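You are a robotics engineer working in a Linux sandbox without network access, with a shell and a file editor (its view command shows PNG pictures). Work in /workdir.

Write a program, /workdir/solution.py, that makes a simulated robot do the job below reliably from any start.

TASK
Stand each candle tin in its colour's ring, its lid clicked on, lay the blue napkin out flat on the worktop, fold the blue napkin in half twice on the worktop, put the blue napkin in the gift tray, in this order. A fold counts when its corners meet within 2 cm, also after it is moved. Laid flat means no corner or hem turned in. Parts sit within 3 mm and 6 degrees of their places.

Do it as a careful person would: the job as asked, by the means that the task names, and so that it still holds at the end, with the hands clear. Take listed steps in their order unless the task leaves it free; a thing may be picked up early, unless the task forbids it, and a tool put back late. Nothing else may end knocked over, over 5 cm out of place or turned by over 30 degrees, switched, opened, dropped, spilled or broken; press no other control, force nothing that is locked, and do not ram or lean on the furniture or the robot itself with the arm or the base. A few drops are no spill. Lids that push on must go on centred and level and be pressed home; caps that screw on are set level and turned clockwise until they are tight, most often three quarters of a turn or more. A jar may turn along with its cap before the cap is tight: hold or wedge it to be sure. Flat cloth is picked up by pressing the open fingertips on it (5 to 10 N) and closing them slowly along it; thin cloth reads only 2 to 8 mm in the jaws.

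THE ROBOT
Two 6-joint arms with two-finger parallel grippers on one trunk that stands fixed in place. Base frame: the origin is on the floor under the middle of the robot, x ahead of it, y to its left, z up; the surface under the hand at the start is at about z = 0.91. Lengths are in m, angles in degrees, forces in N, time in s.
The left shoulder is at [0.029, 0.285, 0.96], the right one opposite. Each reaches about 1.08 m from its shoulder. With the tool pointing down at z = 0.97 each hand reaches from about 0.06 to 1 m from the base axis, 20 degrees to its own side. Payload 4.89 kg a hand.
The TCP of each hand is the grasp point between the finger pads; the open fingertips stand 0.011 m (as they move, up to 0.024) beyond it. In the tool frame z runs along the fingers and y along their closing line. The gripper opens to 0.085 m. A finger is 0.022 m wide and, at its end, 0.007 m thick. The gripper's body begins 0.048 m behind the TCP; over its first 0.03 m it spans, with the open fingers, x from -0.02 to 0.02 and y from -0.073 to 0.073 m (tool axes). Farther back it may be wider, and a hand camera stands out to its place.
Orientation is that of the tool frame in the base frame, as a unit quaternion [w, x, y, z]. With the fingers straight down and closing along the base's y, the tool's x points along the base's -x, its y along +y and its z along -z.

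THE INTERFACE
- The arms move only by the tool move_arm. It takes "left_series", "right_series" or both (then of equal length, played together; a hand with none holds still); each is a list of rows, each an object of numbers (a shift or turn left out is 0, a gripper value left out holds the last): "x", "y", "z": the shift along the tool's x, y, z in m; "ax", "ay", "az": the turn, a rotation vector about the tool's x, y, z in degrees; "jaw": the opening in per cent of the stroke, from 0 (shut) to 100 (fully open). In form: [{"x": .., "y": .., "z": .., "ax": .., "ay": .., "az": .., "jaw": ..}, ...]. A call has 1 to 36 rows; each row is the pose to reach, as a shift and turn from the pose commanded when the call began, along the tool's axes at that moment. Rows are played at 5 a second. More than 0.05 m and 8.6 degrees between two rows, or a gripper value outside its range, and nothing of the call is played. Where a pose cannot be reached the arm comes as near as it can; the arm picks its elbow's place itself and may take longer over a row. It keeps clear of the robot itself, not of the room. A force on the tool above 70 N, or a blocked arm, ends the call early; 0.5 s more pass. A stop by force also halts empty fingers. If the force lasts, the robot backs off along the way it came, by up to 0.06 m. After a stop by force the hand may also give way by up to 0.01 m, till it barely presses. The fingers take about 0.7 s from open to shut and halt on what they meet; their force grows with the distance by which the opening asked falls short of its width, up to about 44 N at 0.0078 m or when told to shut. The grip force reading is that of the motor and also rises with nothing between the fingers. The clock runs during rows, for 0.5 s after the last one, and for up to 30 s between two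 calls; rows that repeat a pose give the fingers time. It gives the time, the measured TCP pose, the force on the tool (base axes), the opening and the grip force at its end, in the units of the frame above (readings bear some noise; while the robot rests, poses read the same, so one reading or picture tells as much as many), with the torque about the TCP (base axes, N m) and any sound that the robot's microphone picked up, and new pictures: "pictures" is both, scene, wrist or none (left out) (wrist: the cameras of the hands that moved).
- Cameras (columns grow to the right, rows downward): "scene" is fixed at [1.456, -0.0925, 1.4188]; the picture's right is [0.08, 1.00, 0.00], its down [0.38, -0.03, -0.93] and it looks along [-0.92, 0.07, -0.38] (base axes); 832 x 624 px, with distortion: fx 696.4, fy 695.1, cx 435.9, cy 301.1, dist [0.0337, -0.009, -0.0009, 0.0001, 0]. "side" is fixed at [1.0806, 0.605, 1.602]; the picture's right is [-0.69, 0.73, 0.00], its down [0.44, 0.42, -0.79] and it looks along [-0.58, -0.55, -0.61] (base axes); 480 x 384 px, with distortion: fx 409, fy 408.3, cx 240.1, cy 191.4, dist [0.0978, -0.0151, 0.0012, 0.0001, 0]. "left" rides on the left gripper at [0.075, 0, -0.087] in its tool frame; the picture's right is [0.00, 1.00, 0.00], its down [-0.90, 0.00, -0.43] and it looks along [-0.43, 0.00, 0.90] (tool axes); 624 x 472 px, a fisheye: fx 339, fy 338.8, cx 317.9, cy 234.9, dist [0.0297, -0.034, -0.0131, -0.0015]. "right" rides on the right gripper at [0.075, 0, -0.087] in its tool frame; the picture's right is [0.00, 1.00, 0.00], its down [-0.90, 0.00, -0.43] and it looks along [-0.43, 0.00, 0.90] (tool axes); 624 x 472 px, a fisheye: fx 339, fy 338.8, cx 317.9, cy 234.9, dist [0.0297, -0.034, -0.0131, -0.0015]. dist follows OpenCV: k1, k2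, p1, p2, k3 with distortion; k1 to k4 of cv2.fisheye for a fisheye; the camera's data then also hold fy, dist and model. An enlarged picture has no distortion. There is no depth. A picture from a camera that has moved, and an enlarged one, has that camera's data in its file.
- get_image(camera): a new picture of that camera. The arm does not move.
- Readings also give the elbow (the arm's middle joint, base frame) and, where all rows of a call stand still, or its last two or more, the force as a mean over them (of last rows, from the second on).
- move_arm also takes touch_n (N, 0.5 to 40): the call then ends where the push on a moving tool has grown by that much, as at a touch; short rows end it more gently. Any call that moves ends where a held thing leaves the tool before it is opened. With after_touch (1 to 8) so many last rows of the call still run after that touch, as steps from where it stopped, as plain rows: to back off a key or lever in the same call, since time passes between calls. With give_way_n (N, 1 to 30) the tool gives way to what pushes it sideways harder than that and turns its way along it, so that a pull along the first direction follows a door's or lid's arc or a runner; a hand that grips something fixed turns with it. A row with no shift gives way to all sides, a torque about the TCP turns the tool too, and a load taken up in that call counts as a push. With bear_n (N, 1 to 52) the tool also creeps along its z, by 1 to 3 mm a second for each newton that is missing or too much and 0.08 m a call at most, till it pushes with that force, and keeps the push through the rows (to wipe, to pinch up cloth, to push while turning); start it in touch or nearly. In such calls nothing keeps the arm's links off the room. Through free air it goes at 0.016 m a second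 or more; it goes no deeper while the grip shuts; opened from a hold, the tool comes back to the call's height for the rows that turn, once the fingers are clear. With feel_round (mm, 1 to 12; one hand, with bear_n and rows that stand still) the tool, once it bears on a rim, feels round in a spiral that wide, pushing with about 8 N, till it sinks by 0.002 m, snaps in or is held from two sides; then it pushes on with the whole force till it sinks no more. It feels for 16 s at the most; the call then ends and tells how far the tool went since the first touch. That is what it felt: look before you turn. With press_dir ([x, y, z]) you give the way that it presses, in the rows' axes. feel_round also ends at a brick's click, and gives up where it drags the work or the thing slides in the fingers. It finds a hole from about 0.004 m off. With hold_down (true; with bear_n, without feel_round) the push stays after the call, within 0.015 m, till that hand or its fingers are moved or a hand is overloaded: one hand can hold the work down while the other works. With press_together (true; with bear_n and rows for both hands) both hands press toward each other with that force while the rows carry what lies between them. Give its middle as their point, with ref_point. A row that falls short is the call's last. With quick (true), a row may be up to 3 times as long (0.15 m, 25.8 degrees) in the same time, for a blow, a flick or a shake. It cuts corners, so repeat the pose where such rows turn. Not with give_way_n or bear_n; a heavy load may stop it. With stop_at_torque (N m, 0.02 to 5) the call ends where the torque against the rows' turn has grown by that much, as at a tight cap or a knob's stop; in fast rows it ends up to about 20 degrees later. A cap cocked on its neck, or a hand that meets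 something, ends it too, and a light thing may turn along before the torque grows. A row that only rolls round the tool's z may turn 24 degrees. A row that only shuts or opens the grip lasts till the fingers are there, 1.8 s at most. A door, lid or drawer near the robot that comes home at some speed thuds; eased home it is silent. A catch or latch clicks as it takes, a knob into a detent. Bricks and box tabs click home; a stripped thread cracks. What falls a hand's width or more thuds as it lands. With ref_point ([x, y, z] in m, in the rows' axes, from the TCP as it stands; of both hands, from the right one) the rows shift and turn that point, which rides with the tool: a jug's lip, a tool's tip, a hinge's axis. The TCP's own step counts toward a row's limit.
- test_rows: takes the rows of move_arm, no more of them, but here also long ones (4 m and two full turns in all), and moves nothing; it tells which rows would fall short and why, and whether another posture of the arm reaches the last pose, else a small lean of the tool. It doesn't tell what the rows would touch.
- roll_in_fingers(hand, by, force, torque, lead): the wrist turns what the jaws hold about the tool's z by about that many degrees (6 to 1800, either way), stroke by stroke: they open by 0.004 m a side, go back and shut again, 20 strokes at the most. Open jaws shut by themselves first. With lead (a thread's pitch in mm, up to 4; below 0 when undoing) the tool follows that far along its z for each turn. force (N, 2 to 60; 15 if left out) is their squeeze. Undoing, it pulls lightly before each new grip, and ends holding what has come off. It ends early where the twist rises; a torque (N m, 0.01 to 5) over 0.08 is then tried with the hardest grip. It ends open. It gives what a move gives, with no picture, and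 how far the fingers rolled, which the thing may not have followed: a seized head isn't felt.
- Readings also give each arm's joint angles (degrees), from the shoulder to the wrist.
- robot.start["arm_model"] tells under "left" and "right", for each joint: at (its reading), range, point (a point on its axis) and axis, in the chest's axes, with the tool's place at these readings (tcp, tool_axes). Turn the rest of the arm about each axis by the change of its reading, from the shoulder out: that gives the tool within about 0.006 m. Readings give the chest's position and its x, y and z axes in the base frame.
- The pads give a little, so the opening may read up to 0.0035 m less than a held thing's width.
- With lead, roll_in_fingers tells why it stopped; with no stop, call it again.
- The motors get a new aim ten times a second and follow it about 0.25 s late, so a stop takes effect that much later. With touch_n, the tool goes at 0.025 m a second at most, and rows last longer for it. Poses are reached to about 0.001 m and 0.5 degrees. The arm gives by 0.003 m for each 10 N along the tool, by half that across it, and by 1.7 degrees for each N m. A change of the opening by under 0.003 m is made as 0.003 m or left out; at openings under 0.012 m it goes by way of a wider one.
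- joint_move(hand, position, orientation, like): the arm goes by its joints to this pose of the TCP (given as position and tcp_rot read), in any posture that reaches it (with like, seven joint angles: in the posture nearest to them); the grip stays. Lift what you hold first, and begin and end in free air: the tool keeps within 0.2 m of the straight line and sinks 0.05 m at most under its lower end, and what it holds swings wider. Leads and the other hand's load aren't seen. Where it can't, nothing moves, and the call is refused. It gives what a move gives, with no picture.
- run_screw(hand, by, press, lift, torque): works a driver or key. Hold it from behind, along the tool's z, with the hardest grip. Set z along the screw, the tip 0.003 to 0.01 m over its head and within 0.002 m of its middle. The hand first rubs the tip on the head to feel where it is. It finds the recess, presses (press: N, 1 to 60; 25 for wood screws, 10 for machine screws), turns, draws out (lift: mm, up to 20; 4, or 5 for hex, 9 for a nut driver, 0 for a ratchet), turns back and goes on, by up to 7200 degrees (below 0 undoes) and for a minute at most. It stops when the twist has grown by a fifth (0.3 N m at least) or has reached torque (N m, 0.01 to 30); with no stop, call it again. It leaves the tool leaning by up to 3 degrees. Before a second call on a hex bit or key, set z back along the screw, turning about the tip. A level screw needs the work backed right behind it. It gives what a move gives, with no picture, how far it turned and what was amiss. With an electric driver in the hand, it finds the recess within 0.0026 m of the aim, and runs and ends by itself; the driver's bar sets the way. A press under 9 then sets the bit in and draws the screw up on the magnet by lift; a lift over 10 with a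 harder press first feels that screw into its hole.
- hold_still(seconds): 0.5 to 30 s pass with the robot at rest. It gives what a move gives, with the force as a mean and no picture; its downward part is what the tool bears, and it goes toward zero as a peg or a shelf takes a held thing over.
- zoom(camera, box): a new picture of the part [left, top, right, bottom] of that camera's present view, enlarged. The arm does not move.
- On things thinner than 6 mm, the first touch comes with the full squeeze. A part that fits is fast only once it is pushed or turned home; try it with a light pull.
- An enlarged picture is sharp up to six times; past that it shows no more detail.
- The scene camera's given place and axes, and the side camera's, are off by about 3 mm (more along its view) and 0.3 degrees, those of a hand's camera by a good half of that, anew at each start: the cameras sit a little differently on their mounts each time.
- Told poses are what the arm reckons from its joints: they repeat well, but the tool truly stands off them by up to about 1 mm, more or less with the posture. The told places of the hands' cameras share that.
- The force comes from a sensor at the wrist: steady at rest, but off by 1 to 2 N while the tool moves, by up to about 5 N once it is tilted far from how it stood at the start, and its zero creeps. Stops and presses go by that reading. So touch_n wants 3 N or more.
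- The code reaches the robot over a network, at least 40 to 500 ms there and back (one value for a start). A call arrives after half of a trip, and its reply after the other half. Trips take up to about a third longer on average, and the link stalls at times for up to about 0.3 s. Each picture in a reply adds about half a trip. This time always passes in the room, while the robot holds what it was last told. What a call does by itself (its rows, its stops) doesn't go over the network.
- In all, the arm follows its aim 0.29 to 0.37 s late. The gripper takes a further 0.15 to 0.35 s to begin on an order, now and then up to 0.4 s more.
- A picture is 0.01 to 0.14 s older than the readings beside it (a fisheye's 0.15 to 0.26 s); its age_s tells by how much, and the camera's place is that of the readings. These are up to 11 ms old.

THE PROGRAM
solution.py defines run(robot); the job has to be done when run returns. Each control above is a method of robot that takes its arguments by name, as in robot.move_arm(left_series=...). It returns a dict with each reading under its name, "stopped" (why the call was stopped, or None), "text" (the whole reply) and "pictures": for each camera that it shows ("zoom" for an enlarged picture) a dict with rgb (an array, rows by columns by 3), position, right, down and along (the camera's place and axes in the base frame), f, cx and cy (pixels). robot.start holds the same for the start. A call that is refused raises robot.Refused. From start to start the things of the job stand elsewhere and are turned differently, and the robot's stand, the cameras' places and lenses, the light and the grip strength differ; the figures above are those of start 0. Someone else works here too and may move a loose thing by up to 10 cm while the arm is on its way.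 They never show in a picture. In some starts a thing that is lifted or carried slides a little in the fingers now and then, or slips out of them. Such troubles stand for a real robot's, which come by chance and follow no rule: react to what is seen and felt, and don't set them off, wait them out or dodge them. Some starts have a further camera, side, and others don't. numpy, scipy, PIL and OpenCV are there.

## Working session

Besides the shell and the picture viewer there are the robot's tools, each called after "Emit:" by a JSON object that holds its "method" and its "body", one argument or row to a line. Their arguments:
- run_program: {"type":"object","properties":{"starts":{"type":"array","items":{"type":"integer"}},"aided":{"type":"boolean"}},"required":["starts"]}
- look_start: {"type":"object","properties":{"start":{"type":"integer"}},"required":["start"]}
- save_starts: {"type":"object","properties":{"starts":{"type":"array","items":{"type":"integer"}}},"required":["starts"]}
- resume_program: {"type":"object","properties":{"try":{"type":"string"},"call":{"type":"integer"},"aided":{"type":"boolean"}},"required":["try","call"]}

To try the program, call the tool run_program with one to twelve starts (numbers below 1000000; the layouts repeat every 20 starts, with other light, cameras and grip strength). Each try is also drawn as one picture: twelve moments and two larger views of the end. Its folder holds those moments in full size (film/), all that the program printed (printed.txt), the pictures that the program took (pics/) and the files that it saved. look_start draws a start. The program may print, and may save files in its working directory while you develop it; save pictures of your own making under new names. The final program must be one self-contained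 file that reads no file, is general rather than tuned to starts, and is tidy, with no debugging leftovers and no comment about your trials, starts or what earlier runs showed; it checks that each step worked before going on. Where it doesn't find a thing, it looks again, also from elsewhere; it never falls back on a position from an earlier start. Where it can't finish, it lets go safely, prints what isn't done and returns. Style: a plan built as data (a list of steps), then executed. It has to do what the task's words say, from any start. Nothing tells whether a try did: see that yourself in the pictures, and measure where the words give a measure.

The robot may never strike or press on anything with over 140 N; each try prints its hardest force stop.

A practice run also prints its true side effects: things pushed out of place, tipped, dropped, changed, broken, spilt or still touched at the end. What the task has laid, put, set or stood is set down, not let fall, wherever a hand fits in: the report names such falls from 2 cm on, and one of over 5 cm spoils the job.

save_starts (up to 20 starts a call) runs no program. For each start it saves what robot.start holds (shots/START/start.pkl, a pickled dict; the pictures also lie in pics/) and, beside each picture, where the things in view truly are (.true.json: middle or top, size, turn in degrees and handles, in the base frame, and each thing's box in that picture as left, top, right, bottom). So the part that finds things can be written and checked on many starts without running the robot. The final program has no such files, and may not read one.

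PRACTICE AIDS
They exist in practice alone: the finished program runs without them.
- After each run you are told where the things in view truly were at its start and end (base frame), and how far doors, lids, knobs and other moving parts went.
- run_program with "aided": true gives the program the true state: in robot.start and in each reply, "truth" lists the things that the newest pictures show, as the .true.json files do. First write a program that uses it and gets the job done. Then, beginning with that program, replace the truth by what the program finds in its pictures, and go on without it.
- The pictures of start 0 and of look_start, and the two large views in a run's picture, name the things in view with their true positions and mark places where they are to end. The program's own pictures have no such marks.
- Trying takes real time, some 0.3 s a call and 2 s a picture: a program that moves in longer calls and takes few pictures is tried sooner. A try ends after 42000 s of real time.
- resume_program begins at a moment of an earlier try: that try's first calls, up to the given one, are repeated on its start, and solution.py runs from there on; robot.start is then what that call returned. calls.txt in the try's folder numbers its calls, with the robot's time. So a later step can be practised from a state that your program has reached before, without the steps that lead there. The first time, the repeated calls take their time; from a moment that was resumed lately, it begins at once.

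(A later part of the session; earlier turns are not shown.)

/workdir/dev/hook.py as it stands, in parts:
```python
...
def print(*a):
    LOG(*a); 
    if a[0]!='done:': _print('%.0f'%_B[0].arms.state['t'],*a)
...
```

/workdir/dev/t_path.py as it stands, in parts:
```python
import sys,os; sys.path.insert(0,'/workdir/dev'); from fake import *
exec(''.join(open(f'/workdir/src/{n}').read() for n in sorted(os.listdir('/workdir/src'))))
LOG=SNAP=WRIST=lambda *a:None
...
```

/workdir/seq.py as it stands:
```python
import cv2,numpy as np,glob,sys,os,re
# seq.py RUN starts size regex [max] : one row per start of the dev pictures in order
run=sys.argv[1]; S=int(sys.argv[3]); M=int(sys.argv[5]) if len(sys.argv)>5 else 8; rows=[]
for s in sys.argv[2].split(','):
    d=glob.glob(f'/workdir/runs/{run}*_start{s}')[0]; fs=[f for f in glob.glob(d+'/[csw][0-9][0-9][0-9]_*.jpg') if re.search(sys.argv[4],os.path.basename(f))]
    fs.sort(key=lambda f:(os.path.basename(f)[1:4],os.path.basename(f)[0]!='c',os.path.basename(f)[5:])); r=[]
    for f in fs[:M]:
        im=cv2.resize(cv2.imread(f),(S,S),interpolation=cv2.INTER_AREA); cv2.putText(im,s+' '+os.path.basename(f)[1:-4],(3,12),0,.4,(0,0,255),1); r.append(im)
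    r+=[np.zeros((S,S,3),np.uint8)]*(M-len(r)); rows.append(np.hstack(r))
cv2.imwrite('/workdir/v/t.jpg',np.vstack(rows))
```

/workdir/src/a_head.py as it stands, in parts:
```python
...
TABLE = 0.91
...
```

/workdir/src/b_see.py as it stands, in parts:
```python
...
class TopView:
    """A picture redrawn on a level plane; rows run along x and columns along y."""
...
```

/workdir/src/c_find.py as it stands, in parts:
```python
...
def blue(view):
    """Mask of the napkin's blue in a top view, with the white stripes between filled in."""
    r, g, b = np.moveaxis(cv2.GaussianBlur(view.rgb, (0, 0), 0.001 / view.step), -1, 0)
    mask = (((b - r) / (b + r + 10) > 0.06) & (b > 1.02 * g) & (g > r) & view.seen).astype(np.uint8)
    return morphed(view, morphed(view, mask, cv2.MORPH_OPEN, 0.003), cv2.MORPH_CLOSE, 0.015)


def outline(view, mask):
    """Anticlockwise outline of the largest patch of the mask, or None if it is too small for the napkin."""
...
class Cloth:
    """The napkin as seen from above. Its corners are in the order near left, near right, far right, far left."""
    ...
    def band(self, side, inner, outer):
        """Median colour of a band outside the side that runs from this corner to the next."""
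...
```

View /workdir/v/t.jpg

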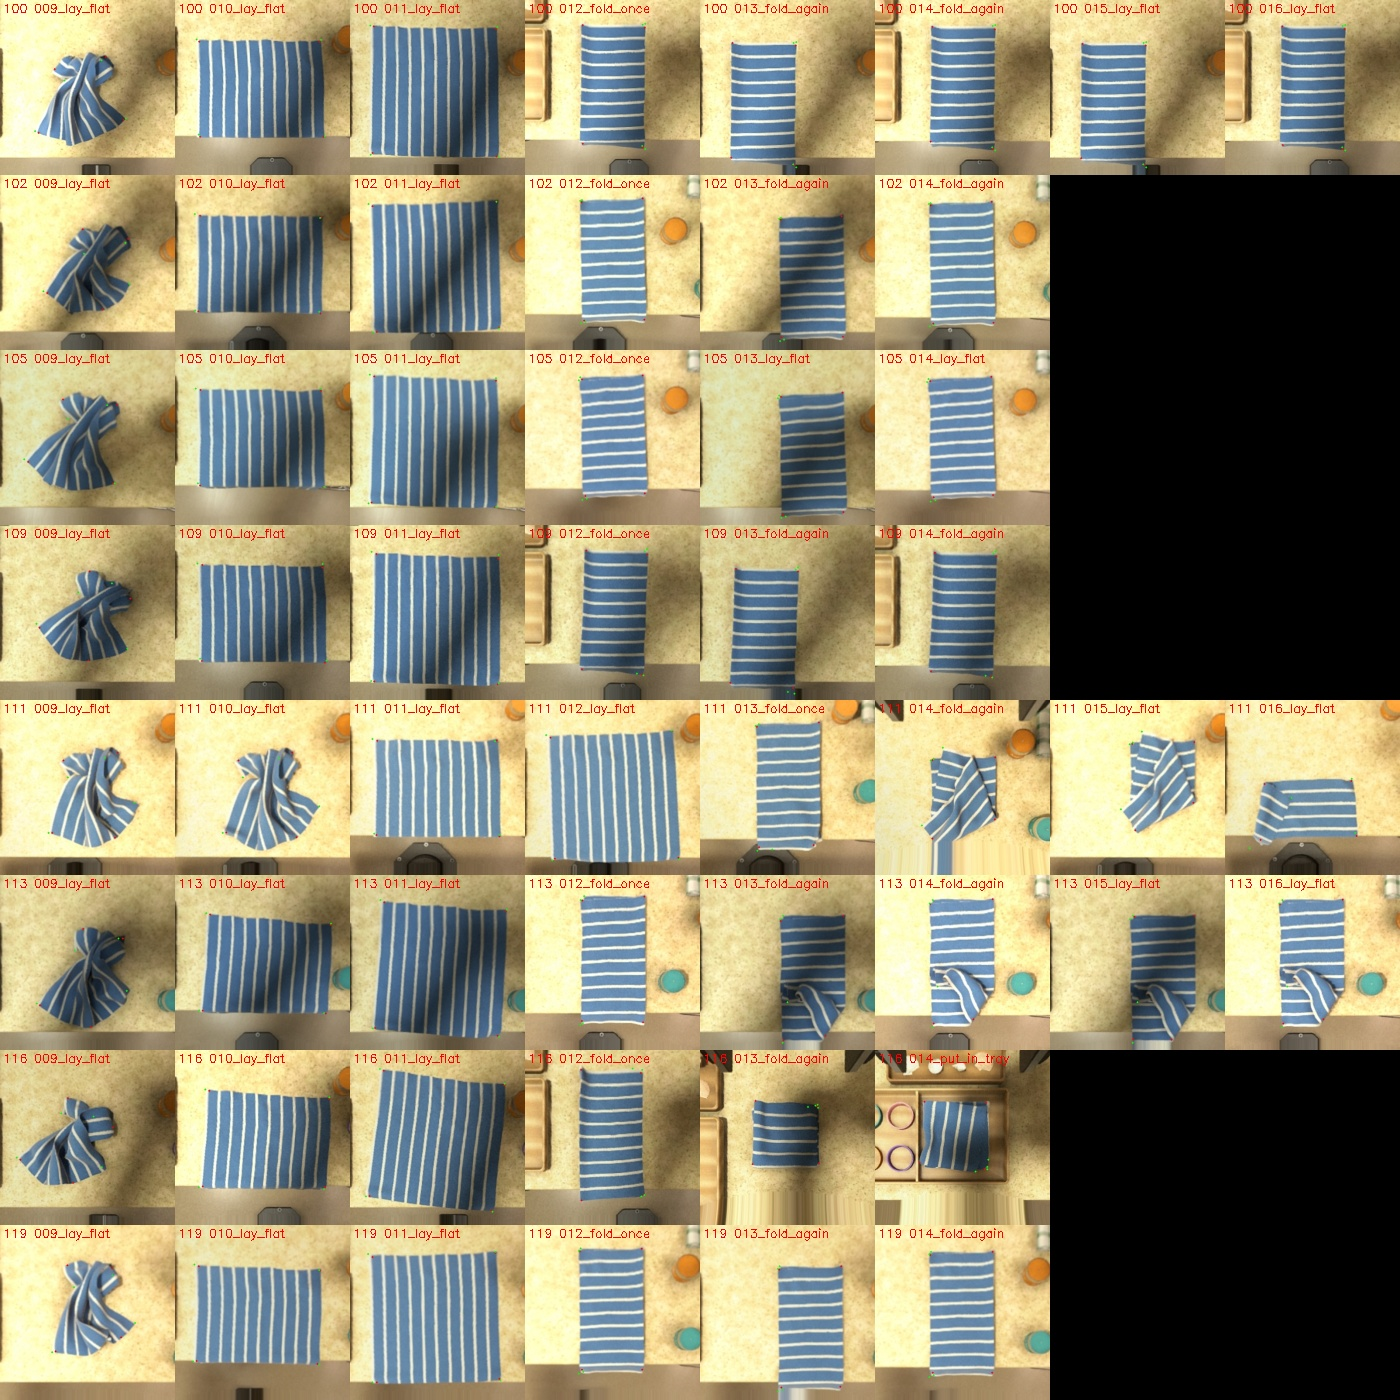

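```bash
cd /workdir
python - <<'E'
import cv2,glob,numpy as np,os
def g(s,p): 
    f=sorted(glob.glob(f'/workdir/runs/010_start{s}/{p}'))[0]; im=cv2.resize(cv2.imread(f),(280,280),interpolation=cv2.INTER_AREA); cv2.putText(im,f'{s} '+os.path.basename(f)[5:-4],(3,12),0,.45,(0,0,255),1); return im
R=[[g(116,'w*3open*'),g(116,'w*4shut*'),g(116,'s*5turn*'),g(116,'w*6laid*'),g(116,'w*7open*')],
[g(100,'w*3open*'),g(102,'w*3open*'),g(111,'w*3open*'),g(111,'w*4shut*'),g(111,'s*5turn*')],
[g(113,'w*3open*'),g(113,'w*4shut*'),g(116,'s*2hang*'),g(100,'s*2hang*'),g(116,'s*8hang*')]]
cv2.imwrite('/workdir/v/t.jpg',np.vstack([np.hstack(r) for r in R]))
E
for s in 100 102 105 109 111 113 116 119; do echo == $s $(grep -o "edge [0-9.]*" runs/010_start$s/log.txt | tail -1 | cut -c1-11); grep -A1 "CLOTH" runs/010_start$s/log.txt | grep -v "^--" | awk '/CLOTH/{c=$0;next}{ if ($0~/open (1.0|0.9)/ || c~/fold_once/) print c "\n" $0}' | head -4| cut -c1-170 | sed 's/\[//g;s/\]//g;s/, /,/g'; done
```

```text
== 100 edge 0.462
101 CLOTH q11 'lay_flat' sides 284 292 280 290 bulge 6 area 1.024 turn -1 white 3 472,212,464,-72,756,-71,762,209
101   TRUE 764,217,911,760,-74,911,464,-77,911,468,216,911 open 1.0 top 0.916 d 291 293 296 296 412 420
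139 CLOTH q12 'fold_once' sides 137 275 142 272 bulge 10 area 0.467 turn -1 white 2 452,186,442,49,718,44,724,186
139   TRUE 726,43,911,439,43,897,446,50,884,724,49,911 open 0.47 top 0.923 d   6  16 279 281 285 287
== 102 edge 0.41
93 CLOTH q11 'lay_flat' sides 280 289 284 288 bulge 7 area 1.021 turn 2 white 3 411,100,421,-180,710,-174,699,110
93   TRUE 704,119,911,709,-174,922,419,-180,911,410,108,911 open 1.0 top 0.922 d 288 290 293 294 411 413
135 CLOTH q12 'fold_once' sides 138 278 140 271 bulge 4 area 0.474 turn 1 white 0 395,-29,397,-167,676,-163,666,-23
135   TRUE 389,-22,886,669,-20,923,671,-24,913,392,-32,888 open 0.49 top 0.923 d  11  11 279 280 282 283
== 105 edge 0.5599
101 CLOTH q11 'lay_flat' sides 283 290 279 289 bulge 6 area 1.016 turn -1 white 1 571,112,560,-171,850,-173,860,106
101   TRUE 864,116,911,856,-173,911,560,-173,911,569,119,911 open 0.99 top 0.916 d 289 292 295 296 409 419
141 CLOTH q12 'fold_once' sides 136 270 139 267 bulge 11 area 0.455 turn 2 white 2 544,-32,550,-168,820,-163,811,-24
141   TRUE 535,-25,878,809,-17,913,816,-20,913,538,-36,881 open 0.48 top 0.922 d   8  12 274 276 280 283
== 109 edge 0.458
97 CLOTH q11 'lay_flat' sides 283 288 279 292 bulge 5 area 1.021 turn -1 white 3 460,156,454,-127,742,-128,752,151
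97   TRUE 757,162,911,750,-129,911,456,-129,908,461,163,913 open 0.99 top 0.916 d 291 292 294 296 411 419
138 CLOTH q12 'fold_once' sides 138 275 140 272 bulge 9 area 0.465 turn -3 white 2 446,136,434,-1,710,-14,718,126
138   TRUE 721,-13,913,432,-5,894,436,10,882,716,-8,911 open 0.48 top 0.924 d   7  20 282 285 288 290
== 111 edge 0.3610
145 CLOTH q12 'lay_flat' sides 283 290 278 277 bulge 10 area 1.000 turn 3 white 3 358,43,360,-240,650,-225,635,53
145   TRUE 641,63,911,651,-225,918,357,-242,910,354,49,897 open 0.99 top 0.918 d 288 288 291 295 405 417
182 CLOTH q13 'fold_once' sides 125 281 142 276 bulge 12 area 0.477 turn 0 white 2 342,-79,348,-204,629,-216,618,-74
182   TRUE 334,-75,893,620,-71,919,624,-78,916,337,-109,894 open 0.49 top 0.933 d   9  34 287 287 290 291
== 113 edge 0.459
95 CLOTH q11 'lay_flat' sides 282 286 280 289 bulge 8 area 1.016 turn -4 white 3 469,104,451,-177,736,-196,757,83
95   TRUE 762,91,911,740,-198,913,449,-180,902,468,109,911 open 0.99 top 0.916 d 290 290 292 295 410 414
141 CLOTH q12 'fold_once' sides 140 288 142 276 bulge 7 area 0.493 turn 0 white 0 444,-24,440,-164,728,-167,720,-25
141   TRUE 434,-20,897,720,-21,915,729,-29,911,438,-26,898 open 0.51 top 0.922 d   7  13 283 287 291 295
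== 116 edge 0.462
100 CLOTH q11 'lay_flat' sides 282 287 278 289 bulge 6 area 1.010 turn -7 white 1 488,267,455,-13,741,-42,775,234
100   TRUE 779,243,911,745,-43,911,452,-15,906,487,275,912 open 0.99 top 0.917 d 288 292 294 294 409 417
138 CLOTH q12 'fold_once' sides 144 279 137 299 bulge 9 area 0.491 turn 1 white 2 436,237,450,94,728,101,736,238
138   TRUE 735,98,911,448,93,910,445,100,907,738,120,911 open 0.49 top 0.935 d   8  22 287 290 291 294
== 119 edge 0.5109
103 CLOTH q11 'lay_flat' sides 281 289 282 288 bulge 7 area 1.011 turn 2 white 3 510,50,519,-231,808,-222,798,60
103   TRUE 804,70,911,809,-222,919,515,-233,911,510,60,910 open 1.0 top 0.919 d 292 293 294 294 411 419
136 CLOTH q12 'fold_once' sides 138 277 142 271 bulge 4 area 0.477 turn 0 white 0 498,-74,498,-212,775,-211,769,-69
136   TRUE 489,-67,887,770,-67,920,776,-71,912,493,-77,889 open 0.48 top 0.923 d  11  11 279 283 284 288
```

View /workdir/v/t.jpg

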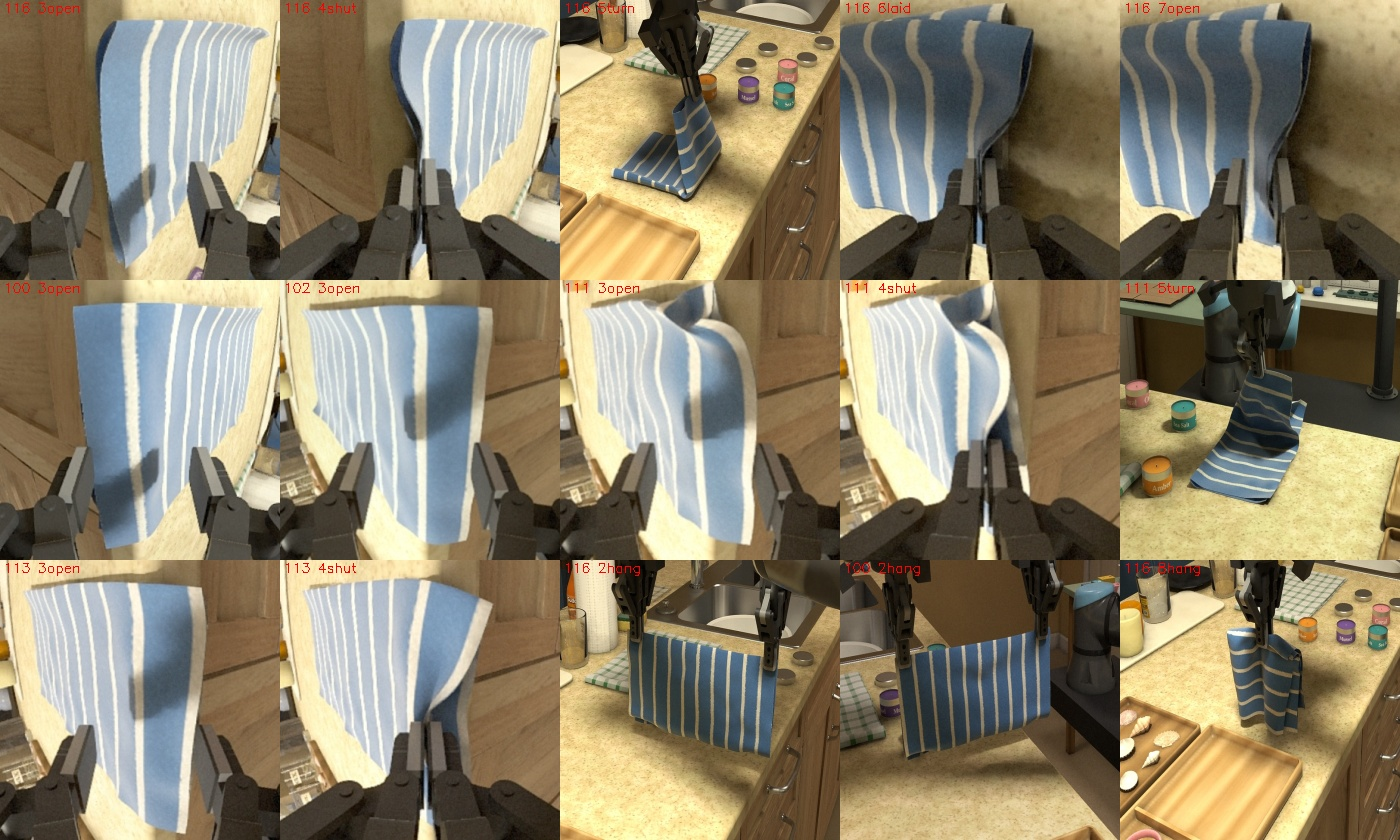

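```bash
cd /workdir && cat > dev/lib.py <<'E'
import sys,os,glob,pickle,re
exec(''.join(open(f'/workdir/src/{n}').read() for n in sorted(os.listdir('/workdir/src')) if n[0] in 'abcd'))
def load(run,s,q):
    p=pickle.load(open(glob.glob(f'/workdir/runs/{run}*_start{s}/q{q:03d}.pkl')[0],'rb')); p['rgb']=cv2.imdecode(p['png'],1); return p
def cloths(run,pat='.'):
    for d in sorted(glob.glob(f'/workdir/runs/{run}*_start*')):
        L=open(d+'/log.txt').read().split('\n')
        for i,l in enumerate(L):
            if 'CLOTH' in l and re.search(pat,l+L[i+1]):
                q=int(re.search(r'q(\d+)',l)[1]); c=np.mean(eval(l[l.index('[['):]),0)/1000; p=pickle.load(open(d+f'/q{q:03d}.pkl','rb')); p['rgb']=cv2.imdecode(p['png'],1)
                yield d.split('runs/')[1],q,p,c,L[i+1]
def show(v): return np.ascontiguousarray(v.rgb[::-1,::-1,::-1].astype(np.uint8))
E
python - <<'E'
exec(open('/workdir/dev/lib.py').read())
ims=[]
for d,q,p,c,t in cloths('010',"fold_once"):
    if d[-3:] in ('116','111','109','102') and q<15: ims.append(show(TopView(p,c,(.165,.088),TABLE+.002,.0005)))
cv2.imwrite('v/t.jpg',np.hstack(ims))
for d,q,p,c,t in cloths('010',r"open (1.0|0.9)"):
    if q>12: continue
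    v=TopView(p,c,.2,TABLE+.002); m=blue(v); C=Cloth(v,m,outline(v,m))
    print(d[-3:],'blue',C.band(3,-.012,-.008).astype(int),'white',C.band(1,-.026,-.024).astype(int),'table',C.band(3,.012,.016).astype(int))
    for side in (3,1): print('   ',side,[ '%d/%d'%(C.band(side,o,o)[0],C.band(side,o,o)[2]) for o in np.arange(0,.0125,.0015)])
E
```

```text
100 blue [ 90 128 165] white [119 114  99] table [237 224 165]
    3 ['140/175', '208/212', '235/215', '236/206', '237/195', '237/182', '237/171', '238/168', '238/167']
    1 ['43/63', '72/67', '121/85', '133/80', '133/74', '133/74', '136/75', '139/77', '140/81']
102 blue [ 93 131 171] white [166 163 142] table [254 241 170]
    3 ['145/180', '199/204', '240/219', '252/215', '254/205', '253/190', '253/179', '253/174', '254/173']
    1 ['81/108', '119/113', '160/120', '184/117', '194/115', '198/116', '198/117', '200/118', '202/117']
105 blue [100 141 177] white [146 143 124] table [240 239 180]
    3 ['162/193', '205/216', '234/224', '239/219', '240/210', '239/197', '239/188', '239/183', '240/181']
    1 ['64/86', '91/87', '125/93', '145/92', '155/89', '156/86', '155/85', '154/84', '154/83']
109 blue [ 93 133 173] white [146 144 125] table [251 243 179]
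    3 ['158/190', '213/216', '244/225', '247/217', '247/204', '248/191', '250/184', '252/182', '252/180']
    1 ['70/92', '120/106', '170/119', '179/109', '177/104', '177/106', '176/105', '177/105', '178/107']
111 blue [114 149 176] white [239 236 209] table [246 240 190]
    3 ['149/180', '196/204', '233/220', '244/219', '247/213', '248/202', '247/193', '246/189', '247/188']
    1 ['113/146', '157/152', '214/165', '244/164', '252/157', '253/155', '253/155', '253/156', '252/157']
113 blue [ 78 113 151] white [131 130 118] table [224 212 158]
    3 ['136/167', '187/191', '214/197', '217/189', '217/176', '218/163', '219/156', '222/156', '223/156']
    1 ['57/81', '92/88', '126/94', '139/90', '143/86', '142/89', '138/90', '132/87', '128/81']
116 blue [ 94 129 161] white [108 101  86] table [241 229 167]
    3 ['136/165', '192/196', '232/211', '238/203', '239/194', '239/180', '239/170', '240/167', '241/166']
    1 ['36/51', '58/51', '99/67', '120/67', '124/63', '126/64', '125/63', '124/63', '124/62']
119 blue [105 139 171] white [214 213 194] table [245 237 181]
    3 ['153/182', '199/206', '233/219', '243/217', '244/209', '245/198', '244/188', '245/183', '245/182']
    1 ['105/138', '148/143', '197/151', '223/150', '231/145', '233/145', '233/144', '232/143', '231/141']
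```

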